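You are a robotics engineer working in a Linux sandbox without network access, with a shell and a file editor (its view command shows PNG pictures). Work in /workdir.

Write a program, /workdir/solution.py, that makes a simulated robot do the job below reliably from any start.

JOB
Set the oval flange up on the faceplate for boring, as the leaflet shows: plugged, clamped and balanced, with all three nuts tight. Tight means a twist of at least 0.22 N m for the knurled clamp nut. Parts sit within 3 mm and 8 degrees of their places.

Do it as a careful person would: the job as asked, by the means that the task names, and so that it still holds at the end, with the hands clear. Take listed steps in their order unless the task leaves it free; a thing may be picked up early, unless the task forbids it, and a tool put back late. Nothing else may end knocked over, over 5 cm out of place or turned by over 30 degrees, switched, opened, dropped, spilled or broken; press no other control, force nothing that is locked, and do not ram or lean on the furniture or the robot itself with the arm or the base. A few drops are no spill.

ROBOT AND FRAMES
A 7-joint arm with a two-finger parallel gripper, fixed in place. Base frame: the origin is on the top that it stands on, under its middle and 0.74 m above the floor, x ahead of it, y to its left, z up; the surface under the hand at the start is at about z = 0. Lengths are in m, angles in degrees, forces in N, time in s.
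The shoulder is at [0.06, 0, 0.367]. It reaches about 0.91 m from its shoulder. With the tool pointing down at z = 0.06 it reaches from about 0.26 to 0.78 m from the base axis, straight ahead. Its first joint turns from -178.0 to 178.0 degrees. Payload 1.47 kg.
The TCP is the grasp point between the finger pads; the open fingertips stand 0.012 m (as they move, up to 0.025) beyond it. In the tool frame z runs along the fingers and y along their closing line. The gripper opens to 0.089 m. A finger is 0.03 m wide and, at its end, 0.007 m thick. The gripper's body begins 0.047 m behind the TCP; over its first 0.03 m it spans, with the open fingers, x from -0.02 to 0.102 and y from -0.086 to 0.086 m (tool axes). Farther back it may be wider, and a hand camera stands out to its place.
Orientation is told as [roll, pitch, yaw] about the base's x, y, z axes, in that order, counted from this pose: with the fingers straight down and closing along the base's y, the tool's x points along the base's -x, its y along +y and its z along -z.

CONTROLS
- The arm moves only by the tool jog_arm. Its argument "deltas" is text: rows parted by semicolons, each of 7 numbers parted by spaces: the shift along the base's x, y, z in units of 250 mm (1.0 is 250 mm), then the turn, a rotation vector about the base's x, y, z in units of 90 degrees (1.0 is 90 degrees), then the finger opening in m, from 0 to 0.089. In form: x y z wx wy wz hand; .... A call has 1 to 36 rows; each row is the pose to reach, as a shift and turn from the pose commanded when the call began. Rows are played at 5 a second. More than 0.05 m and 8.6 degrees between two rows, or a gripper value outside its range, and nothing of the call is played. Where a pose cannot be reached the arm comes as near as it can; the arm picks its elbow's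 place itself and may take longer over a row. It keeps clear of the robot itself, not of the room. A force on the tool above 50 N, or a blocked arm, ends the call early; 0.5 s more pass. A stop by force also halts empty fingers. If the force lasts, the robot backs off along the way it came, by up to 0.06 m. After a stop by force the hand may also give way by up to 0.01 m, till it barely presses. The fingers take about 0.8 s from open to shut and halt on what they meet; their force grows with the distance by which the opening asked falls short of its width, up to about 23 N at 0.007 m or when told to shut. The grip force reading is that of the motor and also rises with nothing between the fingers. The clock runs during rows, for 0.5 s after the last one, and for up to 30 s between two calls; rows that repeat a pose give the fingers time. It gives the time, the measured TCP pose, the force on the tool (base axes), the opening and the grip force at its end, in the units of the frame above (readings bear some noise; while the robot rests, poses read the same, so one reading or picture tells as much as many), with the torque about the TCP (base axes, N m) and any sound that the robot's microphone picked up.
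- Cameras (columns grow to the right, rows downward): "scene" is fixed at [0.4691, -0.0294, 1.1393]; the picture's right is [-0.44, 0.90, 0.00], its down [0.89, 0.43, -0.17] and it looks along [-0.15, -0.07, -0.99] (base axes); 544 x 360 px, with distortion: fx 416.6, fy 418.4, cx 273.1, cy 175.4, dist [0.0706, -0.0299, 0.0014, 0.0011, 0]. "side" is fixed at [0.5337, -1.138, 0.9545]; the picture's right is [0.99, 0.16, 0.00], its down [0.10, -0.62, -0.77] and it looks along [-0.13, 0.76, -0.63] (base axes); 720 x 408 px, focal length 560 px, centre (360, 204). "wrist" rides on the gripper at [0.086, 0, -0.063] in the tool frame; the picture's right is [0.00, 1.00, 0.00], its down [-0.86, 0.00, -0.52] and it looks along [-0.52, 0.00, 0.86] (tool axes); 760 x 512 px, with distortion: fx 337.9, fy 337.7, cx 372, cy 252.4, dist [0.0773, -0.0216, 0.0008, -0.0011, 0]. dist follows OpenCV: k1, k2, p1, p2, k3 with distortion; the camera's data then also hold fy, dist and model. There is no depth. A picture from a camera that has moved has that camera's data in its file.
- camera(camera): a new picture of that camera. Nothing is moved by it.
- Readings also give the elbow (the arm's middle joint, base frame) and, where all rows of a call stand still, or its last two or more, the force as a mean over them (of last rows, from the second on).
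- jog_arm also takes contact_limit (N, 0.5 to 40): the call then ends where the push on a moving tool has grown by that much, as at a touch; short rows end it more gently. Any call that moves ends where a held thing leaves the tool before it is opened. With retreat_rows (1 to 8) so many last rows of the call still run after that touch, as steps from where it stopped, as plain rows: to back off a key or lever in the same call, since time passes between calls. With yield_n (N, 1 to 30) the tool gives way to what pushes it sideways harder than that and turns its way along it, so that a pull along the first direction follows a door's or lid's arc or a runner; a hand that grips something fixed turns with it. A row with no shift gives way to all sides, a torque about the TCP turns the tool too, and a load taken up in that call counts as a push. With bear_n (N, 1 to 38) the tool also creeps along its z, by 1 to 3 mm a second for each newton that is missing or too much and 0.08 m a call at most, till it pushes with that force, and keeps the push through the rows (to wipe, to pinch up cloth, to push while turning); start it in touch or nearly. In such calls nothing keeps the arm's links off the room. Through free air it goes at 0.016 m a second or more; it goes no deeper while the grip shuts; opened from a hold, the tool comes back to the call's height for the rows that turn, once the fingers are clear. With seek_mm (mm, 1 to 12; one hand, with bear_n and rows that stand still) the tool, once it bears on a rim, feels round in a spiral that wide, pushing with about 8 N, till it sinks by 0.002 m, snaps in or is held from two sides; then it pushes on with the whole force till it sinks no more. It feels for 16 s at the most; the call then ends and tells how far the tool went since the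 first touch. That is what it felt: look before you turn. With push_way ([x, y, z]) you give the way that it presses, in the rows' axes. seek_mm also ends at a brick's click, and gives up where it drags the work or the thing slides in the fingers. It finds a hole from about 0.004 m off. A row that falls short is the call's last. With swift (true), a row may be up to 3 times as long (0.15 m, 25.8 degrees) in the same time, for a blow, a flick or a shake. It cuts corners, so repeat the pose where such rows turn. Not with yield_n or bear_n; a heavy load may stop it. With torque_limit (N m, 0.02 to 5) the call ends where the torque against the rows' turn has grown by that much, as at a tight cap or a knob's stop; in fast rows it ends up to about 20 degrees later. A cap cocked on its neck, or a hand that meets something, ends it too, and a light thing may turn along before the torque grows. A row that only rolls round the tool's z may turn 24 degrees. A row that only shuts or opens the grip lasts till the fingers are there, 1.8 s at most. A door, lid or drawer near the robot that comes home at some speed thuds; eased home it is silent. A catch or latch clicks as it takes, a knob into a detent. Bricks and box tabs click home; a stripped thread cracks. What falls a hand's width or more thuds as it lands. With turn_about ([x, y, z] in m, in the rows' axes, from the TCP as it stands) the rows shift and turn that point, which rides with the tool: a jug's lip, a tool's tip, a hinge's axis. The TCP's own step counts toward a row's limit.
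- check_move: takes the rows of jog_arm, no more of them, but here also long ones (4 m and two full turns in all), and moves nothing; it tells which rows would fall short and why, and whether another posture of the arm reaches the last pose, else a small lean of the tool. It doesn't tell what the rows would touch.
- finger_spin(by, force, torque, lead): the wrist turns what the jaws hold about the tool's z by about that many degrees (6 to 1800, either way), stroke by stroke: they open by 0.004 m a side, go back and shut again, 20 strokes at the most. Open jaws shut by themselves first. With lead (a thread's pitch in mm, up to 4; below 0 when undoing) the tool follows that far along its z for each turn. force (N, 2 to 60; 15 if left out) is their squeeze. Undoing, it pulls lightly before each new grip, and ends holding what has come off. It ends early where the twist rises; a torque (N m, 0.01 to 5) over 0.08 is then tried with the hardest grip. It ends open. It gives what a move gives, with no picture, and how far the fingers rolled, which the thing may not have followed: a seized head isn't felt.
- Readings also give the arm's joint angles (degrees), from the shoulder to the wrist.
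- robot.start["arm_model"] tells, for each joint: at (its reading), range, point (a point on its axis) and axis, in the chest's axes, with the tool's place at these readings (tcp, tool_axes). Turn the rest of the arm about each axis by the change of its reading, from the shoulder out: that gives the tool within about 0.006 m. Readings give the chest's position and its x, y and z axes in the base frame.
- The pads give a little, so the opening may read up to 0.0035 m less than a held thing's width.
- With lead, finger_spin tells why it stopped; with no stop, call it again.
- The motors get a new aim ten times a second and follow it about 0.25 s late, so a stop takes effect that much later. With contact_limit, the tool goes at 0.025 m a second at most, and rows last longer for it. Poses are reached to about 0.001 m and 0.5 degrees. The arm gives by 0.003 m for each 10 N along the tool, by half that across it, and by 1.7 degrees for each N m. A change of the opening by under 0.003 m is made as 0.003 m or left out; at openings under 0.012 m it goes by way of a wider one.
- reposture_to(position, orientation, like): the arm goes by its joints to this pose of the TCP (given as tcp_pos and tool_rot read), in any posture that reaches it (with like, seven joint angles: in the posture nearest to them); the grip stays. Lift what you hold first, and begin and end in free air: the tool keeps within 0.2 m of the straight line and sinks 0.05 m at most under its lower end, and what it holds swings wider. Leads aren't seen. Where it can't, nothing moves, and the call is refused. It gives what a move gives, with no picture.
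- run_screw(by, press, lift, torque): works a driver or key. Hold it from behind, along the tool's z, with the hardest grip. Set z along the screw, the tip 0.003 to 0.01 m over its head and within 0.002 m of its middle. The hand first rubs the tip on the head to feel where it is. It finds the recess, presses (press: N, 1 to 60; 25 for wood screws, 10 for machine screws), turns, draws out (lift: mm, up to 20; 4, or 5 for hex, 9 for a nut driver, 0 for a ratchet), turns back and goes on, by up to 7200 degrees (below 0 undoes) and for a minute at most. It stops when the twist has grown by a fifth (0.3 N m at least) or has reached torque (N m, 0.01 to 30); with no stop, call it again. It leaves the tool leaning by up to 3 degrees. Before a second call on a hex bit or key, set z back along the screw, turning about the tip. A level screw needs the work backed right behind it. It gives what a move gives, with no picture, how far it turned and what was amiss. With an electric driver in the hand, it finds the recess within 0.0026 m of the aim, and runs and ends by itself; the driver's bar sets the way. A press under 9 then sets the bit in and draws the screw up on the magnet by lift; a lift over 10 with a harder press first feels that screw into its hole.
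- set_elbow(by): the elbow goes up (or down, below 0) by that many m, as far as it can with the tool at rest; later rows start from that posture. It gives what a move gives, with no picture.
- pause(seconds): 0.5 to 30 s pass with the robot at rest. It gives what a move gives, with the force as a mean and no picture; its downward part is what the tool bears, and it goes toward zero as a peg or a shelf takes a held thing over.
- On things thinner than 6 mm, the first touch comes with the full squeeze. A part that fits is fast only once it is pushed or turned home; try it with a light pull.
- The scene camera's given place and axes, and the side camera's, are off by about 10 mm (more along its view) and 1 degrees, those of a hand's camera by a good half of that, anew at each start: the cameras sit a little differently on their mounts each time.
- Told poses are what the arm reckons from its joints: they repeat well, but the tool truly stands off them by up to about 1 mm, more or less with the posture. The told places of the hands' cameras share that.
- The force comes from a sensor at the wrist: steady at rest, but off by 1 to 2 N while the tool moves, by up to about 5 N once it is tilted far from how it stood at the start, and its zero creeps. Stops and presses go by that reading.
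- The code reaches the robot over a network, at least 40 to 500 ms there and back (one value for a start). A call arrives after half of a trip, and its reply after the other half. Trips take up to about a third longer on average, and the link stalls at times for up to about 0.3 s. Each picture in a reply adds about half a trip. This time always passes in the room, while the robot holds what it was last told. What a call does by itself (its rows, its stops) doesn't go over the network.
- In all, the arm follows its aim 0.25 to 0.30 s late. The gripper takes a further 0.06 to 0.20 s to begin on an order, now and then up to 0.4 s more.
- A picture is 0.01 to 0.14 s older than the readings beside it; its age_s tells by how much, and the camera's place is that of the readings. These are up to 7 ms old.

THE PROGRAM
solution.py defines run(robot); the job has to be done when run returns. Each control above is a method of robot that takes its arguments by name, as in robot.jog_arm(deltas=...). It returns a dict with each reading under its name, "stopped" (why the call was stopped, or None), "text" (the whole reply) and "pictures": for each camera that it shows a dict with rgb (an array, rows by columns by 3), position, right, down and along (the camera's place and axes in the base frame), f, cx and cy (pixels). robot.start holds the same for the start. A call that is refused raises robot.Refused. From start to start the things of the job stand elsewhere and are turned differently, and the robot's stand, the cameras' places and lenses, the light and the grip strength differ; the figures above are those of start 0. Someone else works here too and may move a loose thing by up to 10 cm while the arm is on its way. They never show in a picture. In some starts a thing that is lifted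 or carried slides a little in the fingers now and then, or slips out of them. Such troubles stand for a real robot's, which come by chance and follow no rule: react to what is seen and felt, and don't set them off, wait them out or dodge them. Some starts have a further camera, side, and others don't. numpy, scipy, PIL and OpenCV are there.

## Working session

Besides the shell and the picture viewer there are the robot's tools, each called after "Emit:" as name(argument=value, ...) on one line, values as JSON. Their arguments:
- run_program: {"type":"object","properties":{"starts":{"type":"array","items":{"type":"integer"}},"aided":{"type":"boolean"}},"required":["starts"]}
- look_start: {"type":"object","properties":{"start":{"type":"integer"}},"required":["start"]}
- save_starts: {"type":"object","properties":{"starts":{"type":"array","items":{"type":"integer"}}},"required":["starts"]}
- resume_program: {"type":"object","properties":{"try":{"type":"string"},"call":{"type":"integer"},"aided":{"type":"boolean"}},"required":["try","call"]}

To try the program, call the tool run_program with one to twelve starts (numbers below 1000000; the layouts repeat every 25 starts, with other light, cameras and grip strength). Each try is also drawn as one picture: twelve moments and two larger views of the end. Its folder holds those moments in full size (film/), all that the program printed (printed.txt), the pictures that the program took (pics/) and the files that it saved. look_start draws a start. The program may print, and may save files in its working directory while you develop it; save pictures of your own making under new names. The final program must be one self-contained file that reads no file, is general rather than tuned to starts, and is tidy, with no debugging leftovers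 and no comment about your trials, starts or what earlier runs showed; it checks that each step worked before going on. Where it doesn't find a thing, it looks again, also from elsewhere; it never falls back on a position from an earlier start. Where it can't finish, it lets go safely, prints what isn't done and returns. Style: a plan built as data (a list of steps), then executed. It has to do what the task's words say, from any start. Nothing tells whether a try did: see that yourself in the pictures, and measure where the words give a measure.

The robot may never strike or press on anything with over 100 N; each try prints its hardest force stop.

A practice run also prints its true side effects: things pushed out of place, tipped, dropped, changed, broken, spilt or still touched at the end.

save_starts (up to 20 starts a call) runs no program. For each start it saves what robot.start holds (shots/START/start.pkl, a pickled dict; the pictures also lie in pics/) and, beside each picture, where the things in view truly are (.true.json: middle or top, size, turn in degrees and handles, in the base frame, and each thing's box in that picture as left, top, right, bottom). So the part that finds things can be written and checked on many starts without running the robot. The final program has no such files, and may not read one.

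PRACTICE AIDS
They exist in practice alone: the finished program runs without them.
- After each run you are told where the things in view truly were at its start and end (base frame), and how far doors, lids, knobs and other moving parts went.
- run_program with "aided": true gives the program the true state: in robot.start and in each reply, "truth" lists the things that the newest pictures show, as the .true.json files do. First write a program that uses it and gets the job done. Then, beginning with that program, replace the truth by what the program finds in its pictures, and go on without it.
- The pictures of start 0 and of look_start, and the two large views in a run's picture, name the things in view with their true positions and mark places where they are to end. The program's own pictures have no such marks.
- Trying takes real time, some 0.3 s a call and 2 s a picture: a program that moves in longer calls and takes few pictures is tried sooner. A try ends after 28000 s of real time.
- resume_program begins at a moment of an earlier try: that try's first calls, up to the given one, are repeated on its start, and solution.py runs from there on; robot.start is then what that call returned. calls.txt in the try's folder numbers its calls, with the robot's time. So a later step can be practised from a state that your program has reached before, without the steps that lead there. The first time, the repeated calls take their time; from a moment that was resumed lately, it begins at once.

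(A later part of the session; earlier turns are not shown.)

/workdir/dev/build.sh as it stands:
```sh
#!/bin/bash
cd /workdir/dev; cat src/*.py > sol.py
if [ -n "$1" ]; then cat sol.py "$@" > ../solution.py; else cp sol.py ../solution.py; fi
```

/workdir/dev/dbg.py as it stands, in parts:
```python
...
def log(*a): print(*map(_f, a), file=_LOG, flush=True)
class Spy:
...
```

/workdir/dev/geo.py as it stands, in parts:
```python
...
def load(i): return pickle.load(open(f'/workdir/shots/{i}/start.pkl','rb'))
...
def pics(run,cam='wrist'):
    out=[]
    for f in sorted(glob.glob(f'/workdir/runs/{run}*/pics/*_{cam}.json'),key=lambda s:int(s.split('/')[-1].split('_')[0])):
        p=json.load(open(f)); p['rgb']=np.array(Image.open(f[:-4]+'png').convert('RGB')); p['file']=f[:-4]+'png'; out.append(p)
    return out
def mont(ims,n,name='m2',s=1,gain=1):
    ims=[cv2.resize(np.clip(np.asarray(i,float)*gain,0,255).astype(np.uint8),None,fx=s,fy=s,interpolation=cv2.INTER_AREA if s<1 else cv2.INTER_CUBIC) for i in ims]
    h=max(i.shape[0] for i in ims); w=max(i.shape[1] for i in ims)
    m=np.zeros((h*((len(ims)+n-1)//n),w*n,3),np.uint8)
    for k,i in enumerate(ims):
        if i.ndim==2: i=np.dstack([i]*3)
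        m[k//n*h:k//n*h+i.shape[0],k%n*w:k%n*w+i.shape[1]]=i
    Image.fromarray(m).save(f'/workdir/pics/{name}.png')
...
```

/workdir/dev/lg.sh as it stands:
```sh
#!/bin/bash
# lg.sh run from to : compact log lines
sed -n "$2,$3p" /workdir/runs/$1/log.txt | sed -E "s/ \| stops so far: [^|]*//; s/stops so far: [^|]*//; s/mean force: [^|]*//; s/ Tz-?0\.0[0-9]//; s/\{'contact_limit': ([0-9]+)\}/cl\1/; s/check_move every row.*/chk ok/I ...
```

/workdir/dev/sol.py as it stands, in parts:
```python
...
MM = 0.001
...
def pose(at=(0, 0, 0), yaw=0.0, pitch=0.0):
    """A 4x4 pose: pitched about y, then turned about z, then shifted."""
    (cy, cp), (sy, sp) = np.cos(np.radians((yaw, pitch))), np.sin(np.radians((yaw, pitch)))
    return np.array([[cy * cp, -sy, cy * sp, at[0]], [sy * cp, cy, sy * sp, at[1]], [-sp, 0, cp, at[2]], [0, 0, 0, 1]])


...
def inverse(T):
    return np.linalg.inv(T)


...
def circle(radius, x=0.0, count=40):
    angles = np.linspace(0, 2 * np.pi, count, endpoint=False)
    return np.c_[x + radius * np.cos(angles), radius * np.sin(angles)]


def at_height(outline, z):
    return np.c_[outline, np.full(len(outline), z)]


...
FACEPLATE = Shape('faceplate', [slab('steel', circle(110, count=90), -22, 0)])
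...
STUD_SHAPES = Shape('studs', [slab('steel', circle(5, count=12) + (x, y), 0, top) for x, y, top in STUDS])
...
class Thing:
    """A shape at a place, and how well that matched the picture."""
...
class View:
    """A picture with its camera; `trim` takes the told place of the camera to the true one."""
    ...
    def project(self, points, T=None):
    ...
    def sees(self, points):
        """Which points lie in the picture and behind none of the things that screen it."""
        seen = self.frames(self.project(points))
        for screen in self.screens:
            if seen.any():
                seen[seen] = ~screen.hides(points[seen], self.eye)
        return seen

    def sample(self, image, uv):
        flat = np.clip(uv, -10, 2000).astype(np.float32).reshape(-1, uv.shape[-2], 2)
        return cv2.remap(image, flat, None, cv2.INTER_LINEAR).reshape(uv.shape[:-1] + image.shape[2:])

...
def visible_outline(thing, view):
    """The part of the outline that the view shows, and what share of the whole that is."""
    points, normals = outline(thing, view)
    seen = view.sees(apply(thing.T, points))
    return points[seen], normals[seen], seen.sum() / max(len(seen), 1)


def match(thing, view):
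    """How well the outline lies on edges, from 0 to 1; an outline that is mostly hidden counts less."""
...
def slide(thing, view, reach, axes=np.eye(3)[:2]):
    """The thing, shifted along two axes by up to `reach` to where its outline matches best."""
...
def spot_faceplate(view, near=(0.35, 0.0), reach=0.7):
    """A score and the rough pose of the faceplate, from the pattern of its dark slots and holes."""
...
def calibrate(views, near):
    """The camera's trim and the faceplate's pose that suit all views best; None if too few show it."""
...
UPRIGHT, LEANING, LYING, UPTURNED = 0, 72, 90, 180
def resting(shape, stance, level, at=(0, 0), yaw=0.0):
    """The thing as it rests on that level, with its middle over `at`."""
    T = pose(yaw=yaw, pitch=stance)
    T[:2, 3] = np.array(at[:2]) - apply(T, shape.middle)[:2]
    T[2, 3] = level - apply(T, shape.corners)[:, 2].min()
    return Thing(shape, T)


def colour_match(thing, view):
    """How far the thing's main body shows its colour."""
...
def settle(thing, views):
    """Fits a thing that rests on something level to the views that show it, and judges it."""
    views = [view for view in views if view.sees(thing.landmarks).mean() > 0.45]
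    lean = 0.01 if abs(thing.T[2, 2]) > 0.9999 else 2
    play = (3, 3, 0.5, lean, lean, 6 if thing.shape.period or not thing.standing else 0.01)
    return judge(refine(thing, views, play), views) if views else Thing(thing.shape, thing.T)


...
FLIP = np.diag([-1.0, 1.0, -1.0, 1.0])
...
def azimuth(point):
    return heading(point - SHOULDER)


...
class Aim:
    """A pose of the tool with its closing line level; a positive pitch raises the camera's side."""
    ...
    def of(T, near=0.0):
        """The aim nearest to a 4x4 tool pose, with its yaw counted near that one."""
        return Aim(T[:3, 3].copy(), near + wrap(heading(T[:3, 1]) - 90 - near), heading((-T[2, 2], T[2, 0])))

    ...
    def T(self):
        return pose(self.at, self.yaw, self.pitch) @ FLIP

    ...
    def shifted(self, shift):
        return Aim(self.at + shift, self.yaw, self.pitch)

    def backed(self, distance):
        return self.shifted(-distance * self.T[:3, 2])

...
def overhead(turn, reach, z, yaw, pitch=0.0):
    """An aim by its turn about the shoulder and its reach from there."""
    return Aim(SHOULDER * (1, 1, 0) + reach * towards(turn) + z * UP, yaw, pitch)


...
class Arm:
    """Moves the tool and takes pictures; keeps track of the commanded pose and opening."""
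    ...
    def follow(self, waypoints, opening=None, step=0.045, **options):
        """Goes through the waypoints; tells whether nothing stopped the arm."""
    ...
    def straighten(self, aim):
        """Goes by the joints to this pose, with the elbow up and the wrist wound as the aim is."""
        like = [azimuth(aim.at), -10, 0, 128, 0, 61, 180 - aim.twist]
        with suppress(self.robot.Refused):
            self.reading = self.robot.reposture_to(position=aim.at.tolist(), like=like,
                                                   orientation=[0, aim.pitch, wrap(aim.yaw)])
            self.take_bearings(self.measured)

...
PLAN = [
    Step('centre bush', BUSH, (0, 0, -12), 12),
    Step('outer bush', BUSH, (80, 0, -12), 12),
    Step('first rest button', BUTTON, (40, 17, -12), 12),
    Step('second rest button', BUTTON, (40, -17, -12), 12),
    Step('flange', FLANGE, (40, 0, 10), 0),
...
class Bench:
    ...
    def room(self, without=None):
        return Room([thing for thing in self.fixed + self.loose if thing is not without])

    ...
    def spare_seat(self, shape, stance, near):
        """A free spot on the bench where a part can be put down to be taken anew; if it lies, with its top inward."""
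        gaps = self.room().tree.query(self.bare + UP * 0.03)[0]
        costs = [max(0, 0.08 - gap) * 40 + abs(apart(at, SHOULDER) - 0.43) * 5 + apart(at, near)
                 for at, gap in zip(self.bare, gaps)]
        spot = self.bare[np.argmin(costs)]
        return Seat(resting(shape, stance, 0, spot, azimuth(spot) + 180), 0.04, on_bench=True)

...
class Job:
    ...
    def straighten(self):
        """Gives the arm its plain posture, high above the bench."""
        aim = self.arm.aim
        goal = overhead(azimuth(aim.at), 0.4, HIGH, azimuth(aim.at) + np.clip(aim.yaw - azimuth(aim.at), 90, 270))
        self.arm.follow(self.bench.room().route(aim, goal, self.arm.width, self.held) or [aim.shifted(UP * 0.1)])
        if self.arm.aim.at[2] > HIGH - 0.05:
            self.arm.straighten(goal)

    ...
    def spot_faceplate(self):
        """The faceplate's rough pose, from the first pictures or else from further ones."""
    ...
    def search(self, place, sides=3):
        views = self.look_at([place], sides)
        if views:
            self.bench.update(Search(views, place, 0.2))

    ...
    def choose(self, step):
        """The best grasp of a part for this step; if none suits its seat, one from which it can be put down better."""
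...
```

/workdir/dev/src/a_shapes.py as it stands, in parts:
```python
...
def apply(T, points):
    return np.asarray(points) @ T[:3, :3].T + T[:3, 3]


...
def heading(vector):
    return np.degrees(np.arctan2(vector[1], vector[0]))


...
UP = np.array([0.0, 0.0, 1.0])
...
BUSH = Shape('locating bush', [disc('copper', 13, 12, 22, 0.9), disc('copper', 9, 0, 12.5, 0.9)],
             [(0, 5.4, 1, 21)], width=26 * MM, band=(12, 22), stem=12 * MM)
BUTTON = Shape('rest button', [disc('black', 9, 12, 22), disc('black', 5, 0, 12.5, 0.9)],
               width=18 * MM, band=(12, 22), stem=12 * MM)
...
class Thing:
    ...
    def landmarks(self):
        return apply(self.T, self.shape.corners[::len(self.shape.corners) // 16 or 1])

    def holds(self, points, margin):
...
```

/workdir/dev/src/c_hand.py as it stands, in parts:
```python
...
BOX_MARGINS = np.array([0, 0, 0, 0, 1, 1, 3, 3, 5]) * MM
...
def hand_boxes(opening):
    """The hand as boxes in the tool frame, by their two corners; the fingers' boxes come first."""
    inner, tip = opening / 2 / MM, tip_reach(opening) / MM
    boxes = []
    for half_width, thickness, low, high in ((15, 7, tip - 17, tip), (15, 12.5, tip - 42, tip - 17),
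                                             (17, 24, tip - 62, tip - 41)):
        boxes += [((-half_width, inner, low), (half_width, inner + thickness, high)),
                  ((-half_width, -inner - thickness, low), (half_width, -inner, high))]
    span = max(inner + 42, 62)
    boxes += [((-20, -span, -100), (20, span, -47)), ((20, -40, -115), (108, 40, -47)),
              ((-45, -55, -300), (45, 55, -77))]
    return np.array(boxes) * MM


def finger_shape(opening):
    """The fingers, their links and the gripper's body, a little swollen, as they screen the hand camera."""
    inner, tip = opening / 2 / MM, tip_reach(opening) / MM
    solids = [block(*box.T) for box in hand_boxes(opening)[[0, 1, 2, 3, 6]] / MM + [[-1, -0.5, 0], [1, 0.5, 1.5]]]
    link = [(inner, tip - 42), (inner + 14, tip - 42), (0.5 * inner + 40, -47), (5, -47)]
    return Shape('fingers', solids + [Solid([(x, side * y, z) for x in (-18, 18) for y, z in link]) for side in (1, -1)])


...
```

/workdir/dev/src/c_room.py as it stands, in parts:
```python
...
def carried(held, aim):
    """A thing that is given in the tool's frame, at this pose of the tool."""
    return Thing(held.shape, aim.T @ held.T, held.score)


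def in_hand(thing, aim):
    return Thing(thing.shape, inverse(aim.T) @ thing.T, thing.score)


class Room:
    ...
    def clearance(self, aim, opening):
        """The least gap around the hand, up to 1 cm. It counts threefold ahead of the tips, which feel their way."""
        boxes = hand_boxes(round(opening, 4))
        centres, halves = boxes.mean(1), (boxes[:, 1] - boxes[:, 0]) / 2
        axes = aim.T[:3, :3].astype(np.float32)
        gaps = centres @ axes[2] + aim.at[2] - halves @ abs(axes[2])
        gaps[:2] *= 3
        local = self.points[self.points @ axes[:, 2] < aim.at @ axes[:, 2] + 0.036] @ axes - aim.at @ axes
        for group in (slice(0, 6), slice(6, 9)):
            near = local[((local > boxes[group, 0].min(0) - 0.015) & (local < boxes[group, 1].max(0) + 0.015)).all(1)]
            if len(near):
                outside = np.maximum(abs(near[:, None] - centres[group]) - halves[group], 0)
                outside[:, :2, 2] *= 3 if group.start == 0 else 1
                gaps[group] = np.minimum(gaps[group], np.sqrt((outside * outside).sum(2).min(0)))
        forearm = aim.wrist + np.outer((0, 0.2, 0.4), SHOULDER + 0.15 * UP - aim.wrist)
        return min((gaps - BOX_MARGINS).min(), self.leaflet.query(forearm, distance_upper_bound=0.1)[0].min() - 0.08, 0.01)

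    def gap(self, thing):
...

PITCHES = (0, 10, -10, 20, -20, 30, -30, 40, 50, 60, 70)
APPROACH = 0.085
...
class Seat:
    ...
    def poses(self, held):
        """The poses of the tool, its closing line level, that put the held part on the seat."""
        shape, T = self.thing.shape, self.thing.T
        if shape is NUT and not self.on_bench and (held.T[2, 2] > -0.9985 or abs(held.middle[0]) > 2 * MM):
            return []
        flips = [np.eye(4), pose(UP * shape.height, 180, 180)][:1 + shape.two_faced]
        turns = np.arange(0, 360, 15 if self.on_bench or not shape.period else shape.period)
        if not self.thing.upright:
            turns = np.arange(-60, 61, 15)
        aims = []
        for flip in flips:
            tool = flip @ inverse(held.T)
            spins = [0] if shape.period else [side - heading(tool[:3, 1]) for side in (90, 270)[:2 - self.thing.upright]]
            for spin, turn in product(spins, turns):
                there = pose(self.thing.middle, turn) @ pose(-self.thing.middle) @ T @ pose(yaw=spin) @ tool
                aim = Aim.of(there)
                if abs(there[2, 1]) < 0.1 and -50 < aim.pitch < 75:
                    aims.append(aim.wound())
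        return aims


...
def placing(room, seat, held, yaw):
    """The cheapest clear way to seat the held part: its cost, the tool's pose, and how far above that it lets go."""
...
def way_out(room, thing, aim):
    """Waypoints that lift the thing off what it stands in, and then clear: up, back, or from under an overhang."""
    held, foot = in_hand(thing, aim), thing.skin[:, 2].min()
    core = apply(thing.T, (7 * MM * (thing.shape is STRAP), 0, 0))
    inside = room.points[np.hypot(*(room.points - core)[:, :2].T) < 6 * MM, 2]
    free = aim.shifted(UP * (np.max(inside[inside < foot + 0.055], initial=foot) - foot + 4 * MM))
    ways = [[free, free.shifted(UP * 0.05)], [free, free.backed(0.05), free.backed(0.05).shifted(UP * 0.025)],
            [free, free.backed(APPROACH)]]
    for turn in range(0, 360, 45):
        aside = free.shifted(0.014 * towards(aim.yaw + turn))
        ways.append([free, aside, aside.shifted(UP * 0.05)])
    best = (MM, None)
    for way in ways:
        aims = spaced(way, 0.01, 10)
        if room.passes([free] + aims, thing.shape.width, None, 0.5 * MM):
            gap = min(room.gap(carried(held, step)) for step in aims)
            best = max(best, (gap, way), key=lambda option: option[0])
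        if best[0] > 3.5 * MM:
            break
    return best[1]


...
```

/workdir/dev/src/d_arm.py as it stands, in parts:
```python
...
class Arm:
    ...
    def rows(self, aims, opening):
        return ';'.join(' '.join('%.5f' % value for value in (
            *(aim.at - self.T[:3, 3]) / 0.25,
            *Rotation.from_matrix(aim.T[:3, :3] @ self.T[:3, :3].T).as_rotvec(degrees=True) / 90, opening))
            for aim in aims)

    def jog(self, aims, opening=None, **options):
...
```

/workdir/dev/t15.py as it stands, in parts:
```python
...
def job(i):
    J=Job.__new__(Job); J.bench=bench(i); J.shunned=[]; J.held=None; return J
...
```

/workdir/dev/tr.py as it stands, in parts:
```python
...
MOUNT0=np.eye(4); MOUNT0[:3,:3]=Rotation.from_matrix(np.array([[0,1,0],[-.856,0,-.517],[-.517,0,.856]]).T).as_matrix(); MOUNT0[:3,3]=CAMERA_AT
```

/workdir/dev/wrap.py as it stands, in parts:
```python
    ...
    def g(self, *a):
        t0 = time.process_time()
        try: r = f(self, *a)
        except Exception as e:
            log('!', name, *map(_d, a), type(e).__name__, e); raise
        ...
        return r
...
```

```bash
cd /workdir/dev; cat > ed.py <<'EOF'
def sub(f,a,b):
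    f='/workdir/dev/src/'+f; s=open(f).read(); assert s.count(a)==1,(f,a,s.count(a)); open(f,'w').write(s.replace(a,b))
EOF
python - <<'EOF'
from ed import sub
sub('a_shapes.py',"""        return apply(self.T, self.shape.corners[::len(self.shape.corners) // 16 or 1])
""",'''        """Points just inside the main body."""
        corners = self.shape.solids[0].corners
        return apply(self.T, 0.2 * corners.mean(0) + 0.8 * corners[::len(corners) // 16 or 1])
''')
sub('d_arm.py',"""        return ';'.join(' '.join('%.5f' % value for value in (
            *(aim.at - self.T[:3, 3]) / 0.25,
            *Rotation.from_matrix(aim.T[:3, :3] @ self.T[:3, :3].T).as_rotvec(degrees=True) / 90, opening))
            for aim in aims)
""",'''        """The poses as the text of a call; the turns run on past a half turn."""
        rows, last = [], np.zeros(3)
        for aim in aims:
            turn = Rotation.from_matrix(aim.T[:3, :3] @ self.T[:3, :3].T).as_rotvec(degrees=True)
            if np.linalg.norm(turn - last) > 180:
                turn *= 1 - 360 / np.linalg.norm(turn)
            rows.append(' '.join(f'{value:.5f}' for value in (*(aim.at - self.T[:3, 3]) / 0.25, *turn / 90, opening)))
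            last = turn
        return ';'.join(rows)
''')
sub('c_room.py',"""    ways = [[free, free.shifted(UP * 0.05)], [free, free.backed(0.05), free.backed(0.05).shifted(UP * 0.025)],
            [free, free.backed(APPROACH)]]
""","""    ways = [[free, free.backed(APPROACH)], [free, free.shifted(UP * 0.05)],
            [free, free.backed(0.05), free.backed(0.05).shifted(UP * 0.025)]]
""")
EOF
cat > t19.py <<'EOF'
from t15 import *
def chain(J,step):
    B=J.bench; out=[]
    for k in range(4):
        seat=B.seat(step); g=J.choose(step)
        if g is None: return ' '.join(out+['NONE'])
        t=g.thing; B.loose.remove(t); held=in_hand(t,g.aim); c,a,d=placing(B.room(),seat,held,g.aim.yaw)
        if a is not None: return ' '.join(out+['S%d/%d'%(g.aim.pitch,a.pitch)])
        for stance in (UPRIGHT,LYING):
            seat=B.spare_seat(t.shape,stance,t.middle); c,a,d=placing(B.room(),seat,held,g.aim.yaw)
            if a: break
        th=carried(held,a); out.append('%s%d/%d'%('U' if stance==UPRIGHT else 'L',g.aim.pitch,a.pitch))
        B.loose.append(resting(t.shape,LEANING if stance and t.shape in (BUSH,BUTTON) else stance,0,th.middle,heading(th.T[:3,1])-90 if stance==UPRIGHT else heading(th.T[:3,2])))
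    return ' '.join(out+['LOOP'])
if __name__=='__main__':
  cases=[(0,LEANING),(1,LEANING),(0,UPTURNED),(2,LEANING),(2,UPTURNED),(5,LEANING),(5,LYING),(5,UPTURNED),(7,LYING),(16,LYING),(16,UPTURNED),(4,UPTURNED),(4,LYING)]
  for c in map(int,sys.argv[1:]):
    k,stance=cases[c]; res=[]; t0=time.time()
    for yaw in ((0,90,180) if stance!=UPTURNED else (0,)):
        J=job(3); B=J.bench; step=PLAN[k]
        for s in PLAN[:k]: B.fitted[s]=B.seat(s).thing; B.loose.remove([t for t in B.loose if t.shape is s.shape][0])
        B.loose=[t for t in B.loose if t.shape is not step.shape]
        at=B.spare_seat(step.shape,UPRIGHT,np.array([.4,.2,0])).thing.middle
        B.loose.append(resting(step.shape,stance,0,at,azimuth(at)+yaw)); res.append(chain(J,step))
    print(step.what,stance,res,'t%.0f'%(time.time()-t0),flush=True)
EOF
./build.sh dbg.py wrap.py; (timeout 550 python t19.py 0 1 2 3 4 11 > o1.txt 2>&1 &) ; timeout 550 python t19.py 5 6 7 8 9 10 > o2.txt 2>&1; sleep 20; cat o1.txt o2.txt
```

```text
centre bush 72 ['S-20/52', 'S-20/52', 'S50/-21'] t24
outer bush 72 ['S-20/52', 'S-20/52', 'S50/-21'] t24
centre bush 180 ['NONE'] t53
first rest button 72 ['S-20/52', 'S50/-22', 'S50/-22'] t21
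first rest button 180 ['NONE'] t58
centre plug 72 ['S0/72', 'S-10/62', 'S50/-21'] t16
centre plug 90 ['L0/0 L0/0 L0/0 L0/0 LOOP', 'L-20/-20 U50/-40 S0/0', 'U50/-40 S0/0'] t23
centre plug 180 ['NONE'] t56
first heel post 90 ['L0/0 S70/-20', 'U60/-30 S0/0', 'U60/-30 S0/0'] t13
first clamp nut 90 ['U-20/70 S0/0', 'U-30/60 S0/0', 'U60/-30 S0/0'] t10
first clamp nut 180 ['NONE'] t56
```

```bash
cd /workdir/dev; cat > exp5.py <<'EOF'
def run(robot):
    arm=Arm(Spy(robot)); az=-52
    arm.follow([Aim(np.r_[arm.aim.at[:2],.34],arm.aim.yaw)],0.0); arm.straighten(Aim(arm.aim.at,azimuth(arm.aim.at)+180))
    out=[]
    for p,r in ((-30,.33),(-45,.33),(-52,.33),(-60,.33),(-70,.32),(-80,.31),(-88,.30),(0,.45),(60,.58),(72,.58),(80,.6)):
        top=0.15 if p<-40 else 0.08
        arm.follow([arm.aim.shifted(UP*(0.16-arm.aim.at[2])),overhead(az,r,0.16,az+180,p),overhead(az,r,top,az+180,p)])
        arm.follow([overhead(az,r,0.0,az+180,p)],step=0.02,contact_limit=2)
        m=Aim.of(arm.measured); out.append('%.1f:%.1f F%.1f T%s'%(m.pitch,m.at[2]*1000,arm.reading['ft_force'][2],np.round(arm.reading['torque'][:2],2)))
    print(' | '.join(out))
EOF
./build.sh dbg.py exp5.py
```

```text
(no output)
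```

Emit:
run_program(starts=[50])

```text
start 50: the program ran to its end; ended at 78 s after 24 calls; force stops 0; side effects: none; picture: runs/013_start50/film.png
truly, at the start (base frame, m): oval flange middle [0.416, 0.078, 0.014], turned -138.0 degrees; locating bush middle [0.159, 0.264, 0.011], turned -63.0 degrees; rest button middle [0.342, -0.206, 0.011], turned 26.0 degrees; red locating plug middle [0.27, -0.052, 0.021], turned -75.0 degrees; heel post middle [0.222, 0.242, 0.021], turned -21.0 degrees; blue strap clamp middle [0.289, 0.219, 0.005], turned 118.0 degrees; locating bush middle [0.336, 0.187, 0.011], turned 144.0 degrees; rest button middle [0.294, 0.144, 0.011], turned 160.0 degrees; red locating plug middle [0.254, -0.125, 0.021], turned 146.0 degrees; heel post middle [0.346, 0.274, 0.021], turned 38.0 degrees; blue strap clamp middle [0.256, 0.371, 0.005], turned 121.0 degrees; large balance weight middle [0.688, -0.21, 0.007], turned -70.0 degrees; small balance weight middle [0.545, -0.341, 0.007], turned 9.0 degrees; thick clamp washer middle [0.585, -0.246, 0.023], turned -46.0 degrees; thick clamp washer middle [0.619, -0.28, 0.023], turned -46.0 degrees; thick clamp washer middle [0.652, -0.315, 0.023], turned -46.0 degrees
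truly, at the end (base frame, m): oval flange middle [0.416, 0.078, 0.014], turned -138.0 degrees; locating bush middle [0.159, 0.264, 0.011], turned -63.0 degrees; rest button middle [0.342, -0.206, 0.011], turned 26.0 degrees; red locating plug middle [0.27, -0.052, 0.021], turned -75.0 degrees; heel post middle [0.222, 0.242, 0.021], turned -21.0 degrees; blue strap clamp middle [0.289, 0.219, 0.005], turned 118.0 degrees; locating bush middle [0.336, 0.187, 0.011], turned 144.0 degrees; rest button middle [0.294, 0.144, 0.011], turned 160.0 degrees; red locating plug middle [0.254, -0.125, 0.021], turned 146.0 degrees; heel post middle [0.346, 0.274, 0.021], turned 38.0 degrees; blue strap clamp middle [0.256, 0.371, 0.005], turned 121.0 degrees; large balance weight middle [0.688, -0.21, 0.007], turned -70.0 degrees; small balance weight middle [0.545, -0.341, 0.007], turned 9.0 degrees; thick clamp washer middle [0.585, -0.246, 0.023], turned -46.0 degrees; thick clamp washer middle [0.619, -0.28, 0.023], turned -46.0 degrees; thick clamp washer middle [0.652, -0.315, 0.023], turned -46.0 degrees
-29.9:28.6 F1.0 T[-0.01 -0.03] | -45.0:27.8 F0.8 T[0.01 0.  ] | -51.8:35.0 F0.1 T[-0.02  0.01] | -59.9:51.0 F0.0 T[0.   0.02] | -70.1:73.1 F0.2 T[-0.01  0.  ] | -79.8:91.6 F0.2 T[0.   0.01] | -88.1:105.1 F1.0 T[-0.03 -0.09] | -0.3:24.4 F1.0 T[-0.04  0.  ] | 59.9:25.5 F1.0 T[-0.01  0.03] | 72.2:46.5 F-0.1 T[-0.01  0.01] | 79.7:80.7 F-0.1 T[-0.01  0.  ]
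```

```bash
cd /workdir/runs; ../dev/lg.sh 013_start50 1 40 330 | tail -11; ls 013_start50/film
```

```text
 # 14 jog 9 cl2 t48 [251.1 -244.8 91.6] F [0.1 0.2 0.2] w0.0 q -42 64 -12 83 6 114 -7 | stopped in row 4: touch
 # 15 jog 6 t51 [244.0 -235.9 150.5] F [0.1 0.3 -0.4] w0.0 q -42 61 -12 84 5 124 -8 
 # 16 jog 9 cl2 t54 [244.9 -236.7 105.1] F [0.9 0.1 1.0] w0.0 q -43 68 -12 79 6 122 -7 Tz0.13 | stopped in row 3: touch
 # 17 jog 17 t58 [336.7 -353.5 80.2] F [0.2 0.2 0.0] w0.0 q -37 25 -14 132 14 24 -10 
 # 18 jog 5 cl2 t61 [337.3 -354.3 24.4] F [-0.2 0.7 1.0] w0.0 q -41 35 -9 130 18 17 -13 | stopped in row 4: touch
 # 19 jog 15 t65 [416.3 -456.5 79.2] F [0.3 0.0 0.0] w0.0 q -69 59 19 127 2 -64 -18 
 # 20 jog 5 cl2 t69 [416.7 -457.0 25.5] F [0.0 0.3 1.0] w0.0 q -68 70 18 120 -0 -66 -19 | stopped in row 4: touch
 # 21 jog 8 t71 [416.9 -456.6 79.7] F [0.4 -0.2 0.1] w0.0 q -69 70 18 121 -5 -79 -18 
 # 22 jog 5 cl2 t74 [417.2 -456.1 46.5] F [0.5 0.1 -0.1] w0.0 q -68 76 16 115 -6 -80 -18 | the forearm leant on something, up to 21 N| stopped in row 3: the arm was blocked (forearm on something outside); the commanded pose is now the measured one
 # 23 jog 7 t76 [429.5 -472.6 81.0] F [0.2 0.1 -0.1] w0.0 q -67 76 16 111 -8 -84 -16 | the forearm leant on something, up to 21 N
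 # 24 jog 5 cl2 t77 [429.6 -472.5 80.7] F [0.4 0.0 -0.1] w0.0 q -67 76 16 111 -8 -84 -16 | the forearm leant on something, up to 53 N | hardest press of base, trunk or arm so far: 51 N| stopped in row 1: the arm was blocked (forearm on something outside); the commanded pose is now the measured one
00_0s.png
01_5s.png
02_12s.png
03_21s.png
04_29s.png
05_36s.png
06_49s.png
07_54s.png
08_61s.png
09_69s.png
10_76s.png
11_78s.png
```

```bash
cd /workdir/dev; python - <<'EOF'
from tr import *
ims=[]
for i,cam in ((0,'scene'),(0,'side'),(50,'scene')):
    S=geo.load(i); p=S['pictures'][cam]; v=View(p)
    T=pose(S['tcp_pos'])@FLIP
    c=v.project(apply(T,np.array([0.04,0,-0.08])))
    k=5; r=45; x0,y0=int(c[0]-r),int(c[1]-r)
    pad=np.pad(p['rgb'],((100,100),(100,100),(0,0)))
    im=cv2.resize(np.clip(pad[y0+100:y0+100+2*r,x0+100:x0+100+2*r]*1.6,0,255).astype(np.uint8),None,fx=k,fy=k,interpolation=cv2.INTER_CUBIC)
    for b in (((74,-20,-100),(109,20,-70)),):
        C=np.array([(x,y,z) for x in (b[0][0],b[1][0]) for y in (b[0][1],b[1][1]) for z in (b[0][2],b[1][2])])*MM
        uv=(v.project(apply(T,C))-(x0,y0)+.5)*k
        cv2.polylines(im,[cv2.convexHull(uv.astype(np.int32))],True,(0,255,0),1)
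    ims.append(im)
geo.mont(ims,3)
EOF
```

```text
(no output)
```

View /workdir/pics/m2.png

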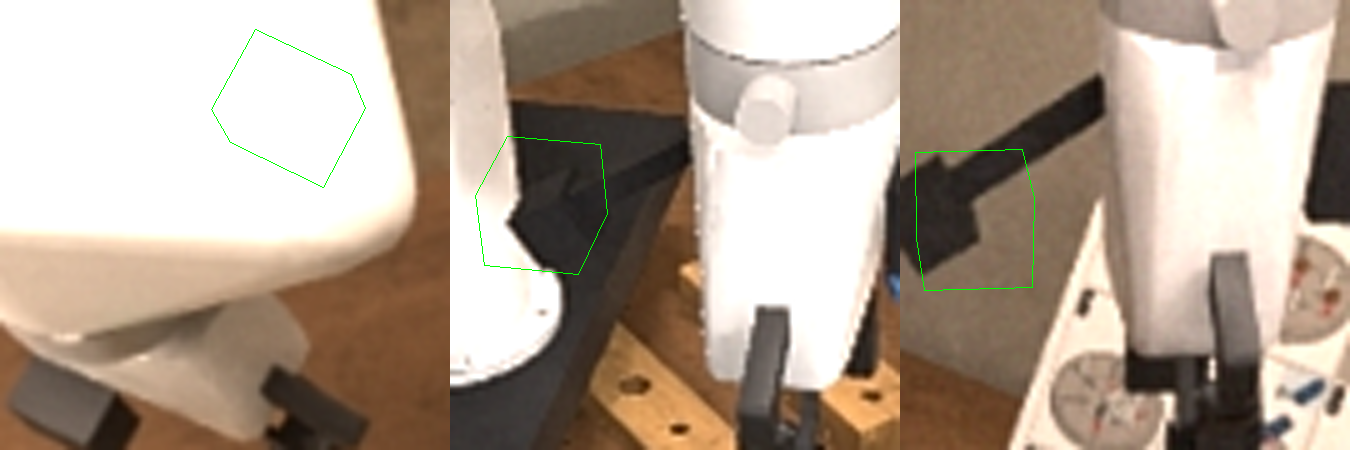

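```bash
cd /workdir/dev
python - <<'EOF'
from ed import sub
sub('c_hand.py',"((20, -40, -115), (108, 40, -47))","((20, -25, -140), (105, 25, -72))")
sub('c_room.py',"PITCHES = (0, 10, -10, 20, -20, 30, -30, 40, 50, 60, 70)","PITCHES = (0, 10, -10, 20, -20, 30, -30, 38, -38, 45, -45, 52)")
sub('c_room.py',"-50 < aim.pitch < 75","abs(aim.pitch) < 56")
sub('c_room.py',"""        return min((gaps - BOX_MARGINS).min(), self.leaflet.query(forearm, distance_upper_bound=0.1)[0].min() - 0.08, 0.01)
""","""        heel = apply(aim.T, (-0.076 * np.sign(aim.pitch), 0, -0.247))
        return min((gaps - BOX_MARGINS).min(), self.leaflet.query(forearm, distance_upper_bound=0.1)[0].min() - 0.08,
                   self.tree.query(heel, distance_upper_bound=0.08)[0] - 0.06 if abs(aim.pitch) > 35 else 1, 0.01)
""")
EOF
./build.sh dbg.py wrap.py
cat > rv.py <<'EOF'
from t15 import *
import re,os
def load_run(run):
    """views by pic number (1-based, as in log), trim, plate"""
    P=geo.pics(run)[1:]; f=f'/tmp/cal_{run}.pkl'
    if not os.path.exists(f):
        V=[View(p) for p in P[:10]]
        for v in V: v.screens=[Thing(finger_shape(0),v.told@inverse(MOUNT0))]
        rough=spot_faceplate(V[6])[1]; pickle.dump(calibrate(V,rough),open(f,'wb'))
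    trim,plate=pickle.load(open(f,'rb'))
    W={};w=0
    for l in open(f'/workdir/runs/{run}/log.txt'):
        m=re.search(r' w([\d.]+) q',l)
        if m: w=float(m.group(1))/1000
        m=re.search(r'# \d+ pic (\d+)',l)
        if m: W[int(m.group(1))]=w
    ring=apply(plate,at_height(circle(0.07),MM)); V=[View(p,trim) for p in P[6:10]]
    neutral=np.median(np.vstack([v.sample(v.chroma,v.project(ring))[v.sees(ring)] for v in V]),0)
    def view(k):
        v=View(P[k-1],trim,neutral); v.screens=[Thing(finger_shape(W[k]),v.told@inverse(MOUNT0)),Thing(FACEPLATE,plate),Thing(STUD_SHAPES,plate)]; return v
    return view,plate
def crop(v,things,r=70,k=3,gain=1.5,at=None):
    c=v.project(things[0].middle if at is None else at); x0,y0=int(c[0]-r),int(c[1]-r); pad=np.pad(v.rgb,((400,400),(400,400),(0,0)))
    im=cv2.resize(np.clip(pad[y0+400:y0+400+2*r,x0+400:x0+400+2*r]*gain,0,255).astype(np.uint8),None,fx=k,fy=k,interpolation=cv2.INTER_CUBIC)
    for t,col in zip(things,((0,255,0),(255,0,255),(0,255,255))):
        pts,_,_=visible_outline(t,v)
        for u in (v.project(apply(t.T,pts))-(x0,y0)+.5)*k: cv2.circle(im,tuple(int(x) for x in u),1,col,-1)
    return im
EOF
python - <<'EOF'
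from rv import *
view,plate=load_run('012_start59'); ims=[]
t=resting(BUTTON,UPRIGHT,0,(.372,-.222))
for k in (17,21,18,19):
    v=view(k); s=settle(slide(t,v,.005),[v]); print(k,s.middle*1000,s.score,match(s,v),colour_match(s,v),visible_outline(s,v)[2],v.sees(t.landmarks).mean()); ims.append(crop(v,[s],r=55))
geo.mont(ims,4)
EOF
```

```text
17 [ 372.28 -221.32   10.96] 0.8351666810555246 0.8351666810555246 0.921131432056427 0.5774647887323944 0.625
21 [ 371.36 -221.23   10.96] 0.44693814693917566 0.4935721964055516 0.3027586340904236 1.0 1.0
18 [ 372.04 -221.33   10.99] 0.7260712959326026 0.7260712959326026 0.6453573703765869 1.0 1.0
19 [ 371.88 -221.36   10.97] 0.896095839450989 0.896095839450989 0.973657488822937 1.0 1.0
```

View /workdir/pics/m2.png

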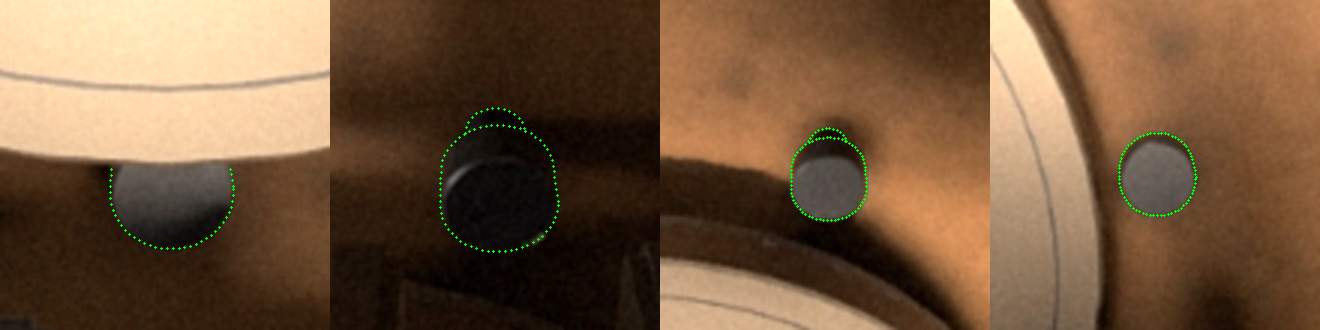

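```bash
cd /workdir/dev; (timeout 550 python t19.py 0 1 2 3 4 11 > o1.txt 2>&1 &) ; timeout 550 python t19.py 5 6 7 8 9 10 > o2.txt 2>&1; sleep 30; cat o1.txt o2.txt
```

```text
centre bush 72 ['S-20/52', 'S-20/52', 'S30/-42'] t30
outer bush 72 ['S-20/52', 'S-20/52', 'S20/-52'] t27
centre bush 180 ['NONE'] t61
first rest button 72 ['S-20/52', 'S-20/52', 'S20/-52'] t22
first rest button 180 ['NONE'] t71
centre plug 72 ['S-20/52', 'S-20/52', 'S45/-27'] t18
centre plug 90 ['L0/0 U45/-45 S0/0', 'U-38/52 S0/0', 'U45/-45 S0/0'] t16
centre plug 180 ['NONE'] t68
first heel post 90 ['U-45/45 S0/0', 'U45/-45 S0/0', 'U45/-45 S0/0'] t10
first clamp nut 90 ['L0/0 U52/-37 S0/0', 'U-38/52 S0/0', 'U52/-38 S0/0'] t16
first clamp nut 180 ['NONE'] t67
```

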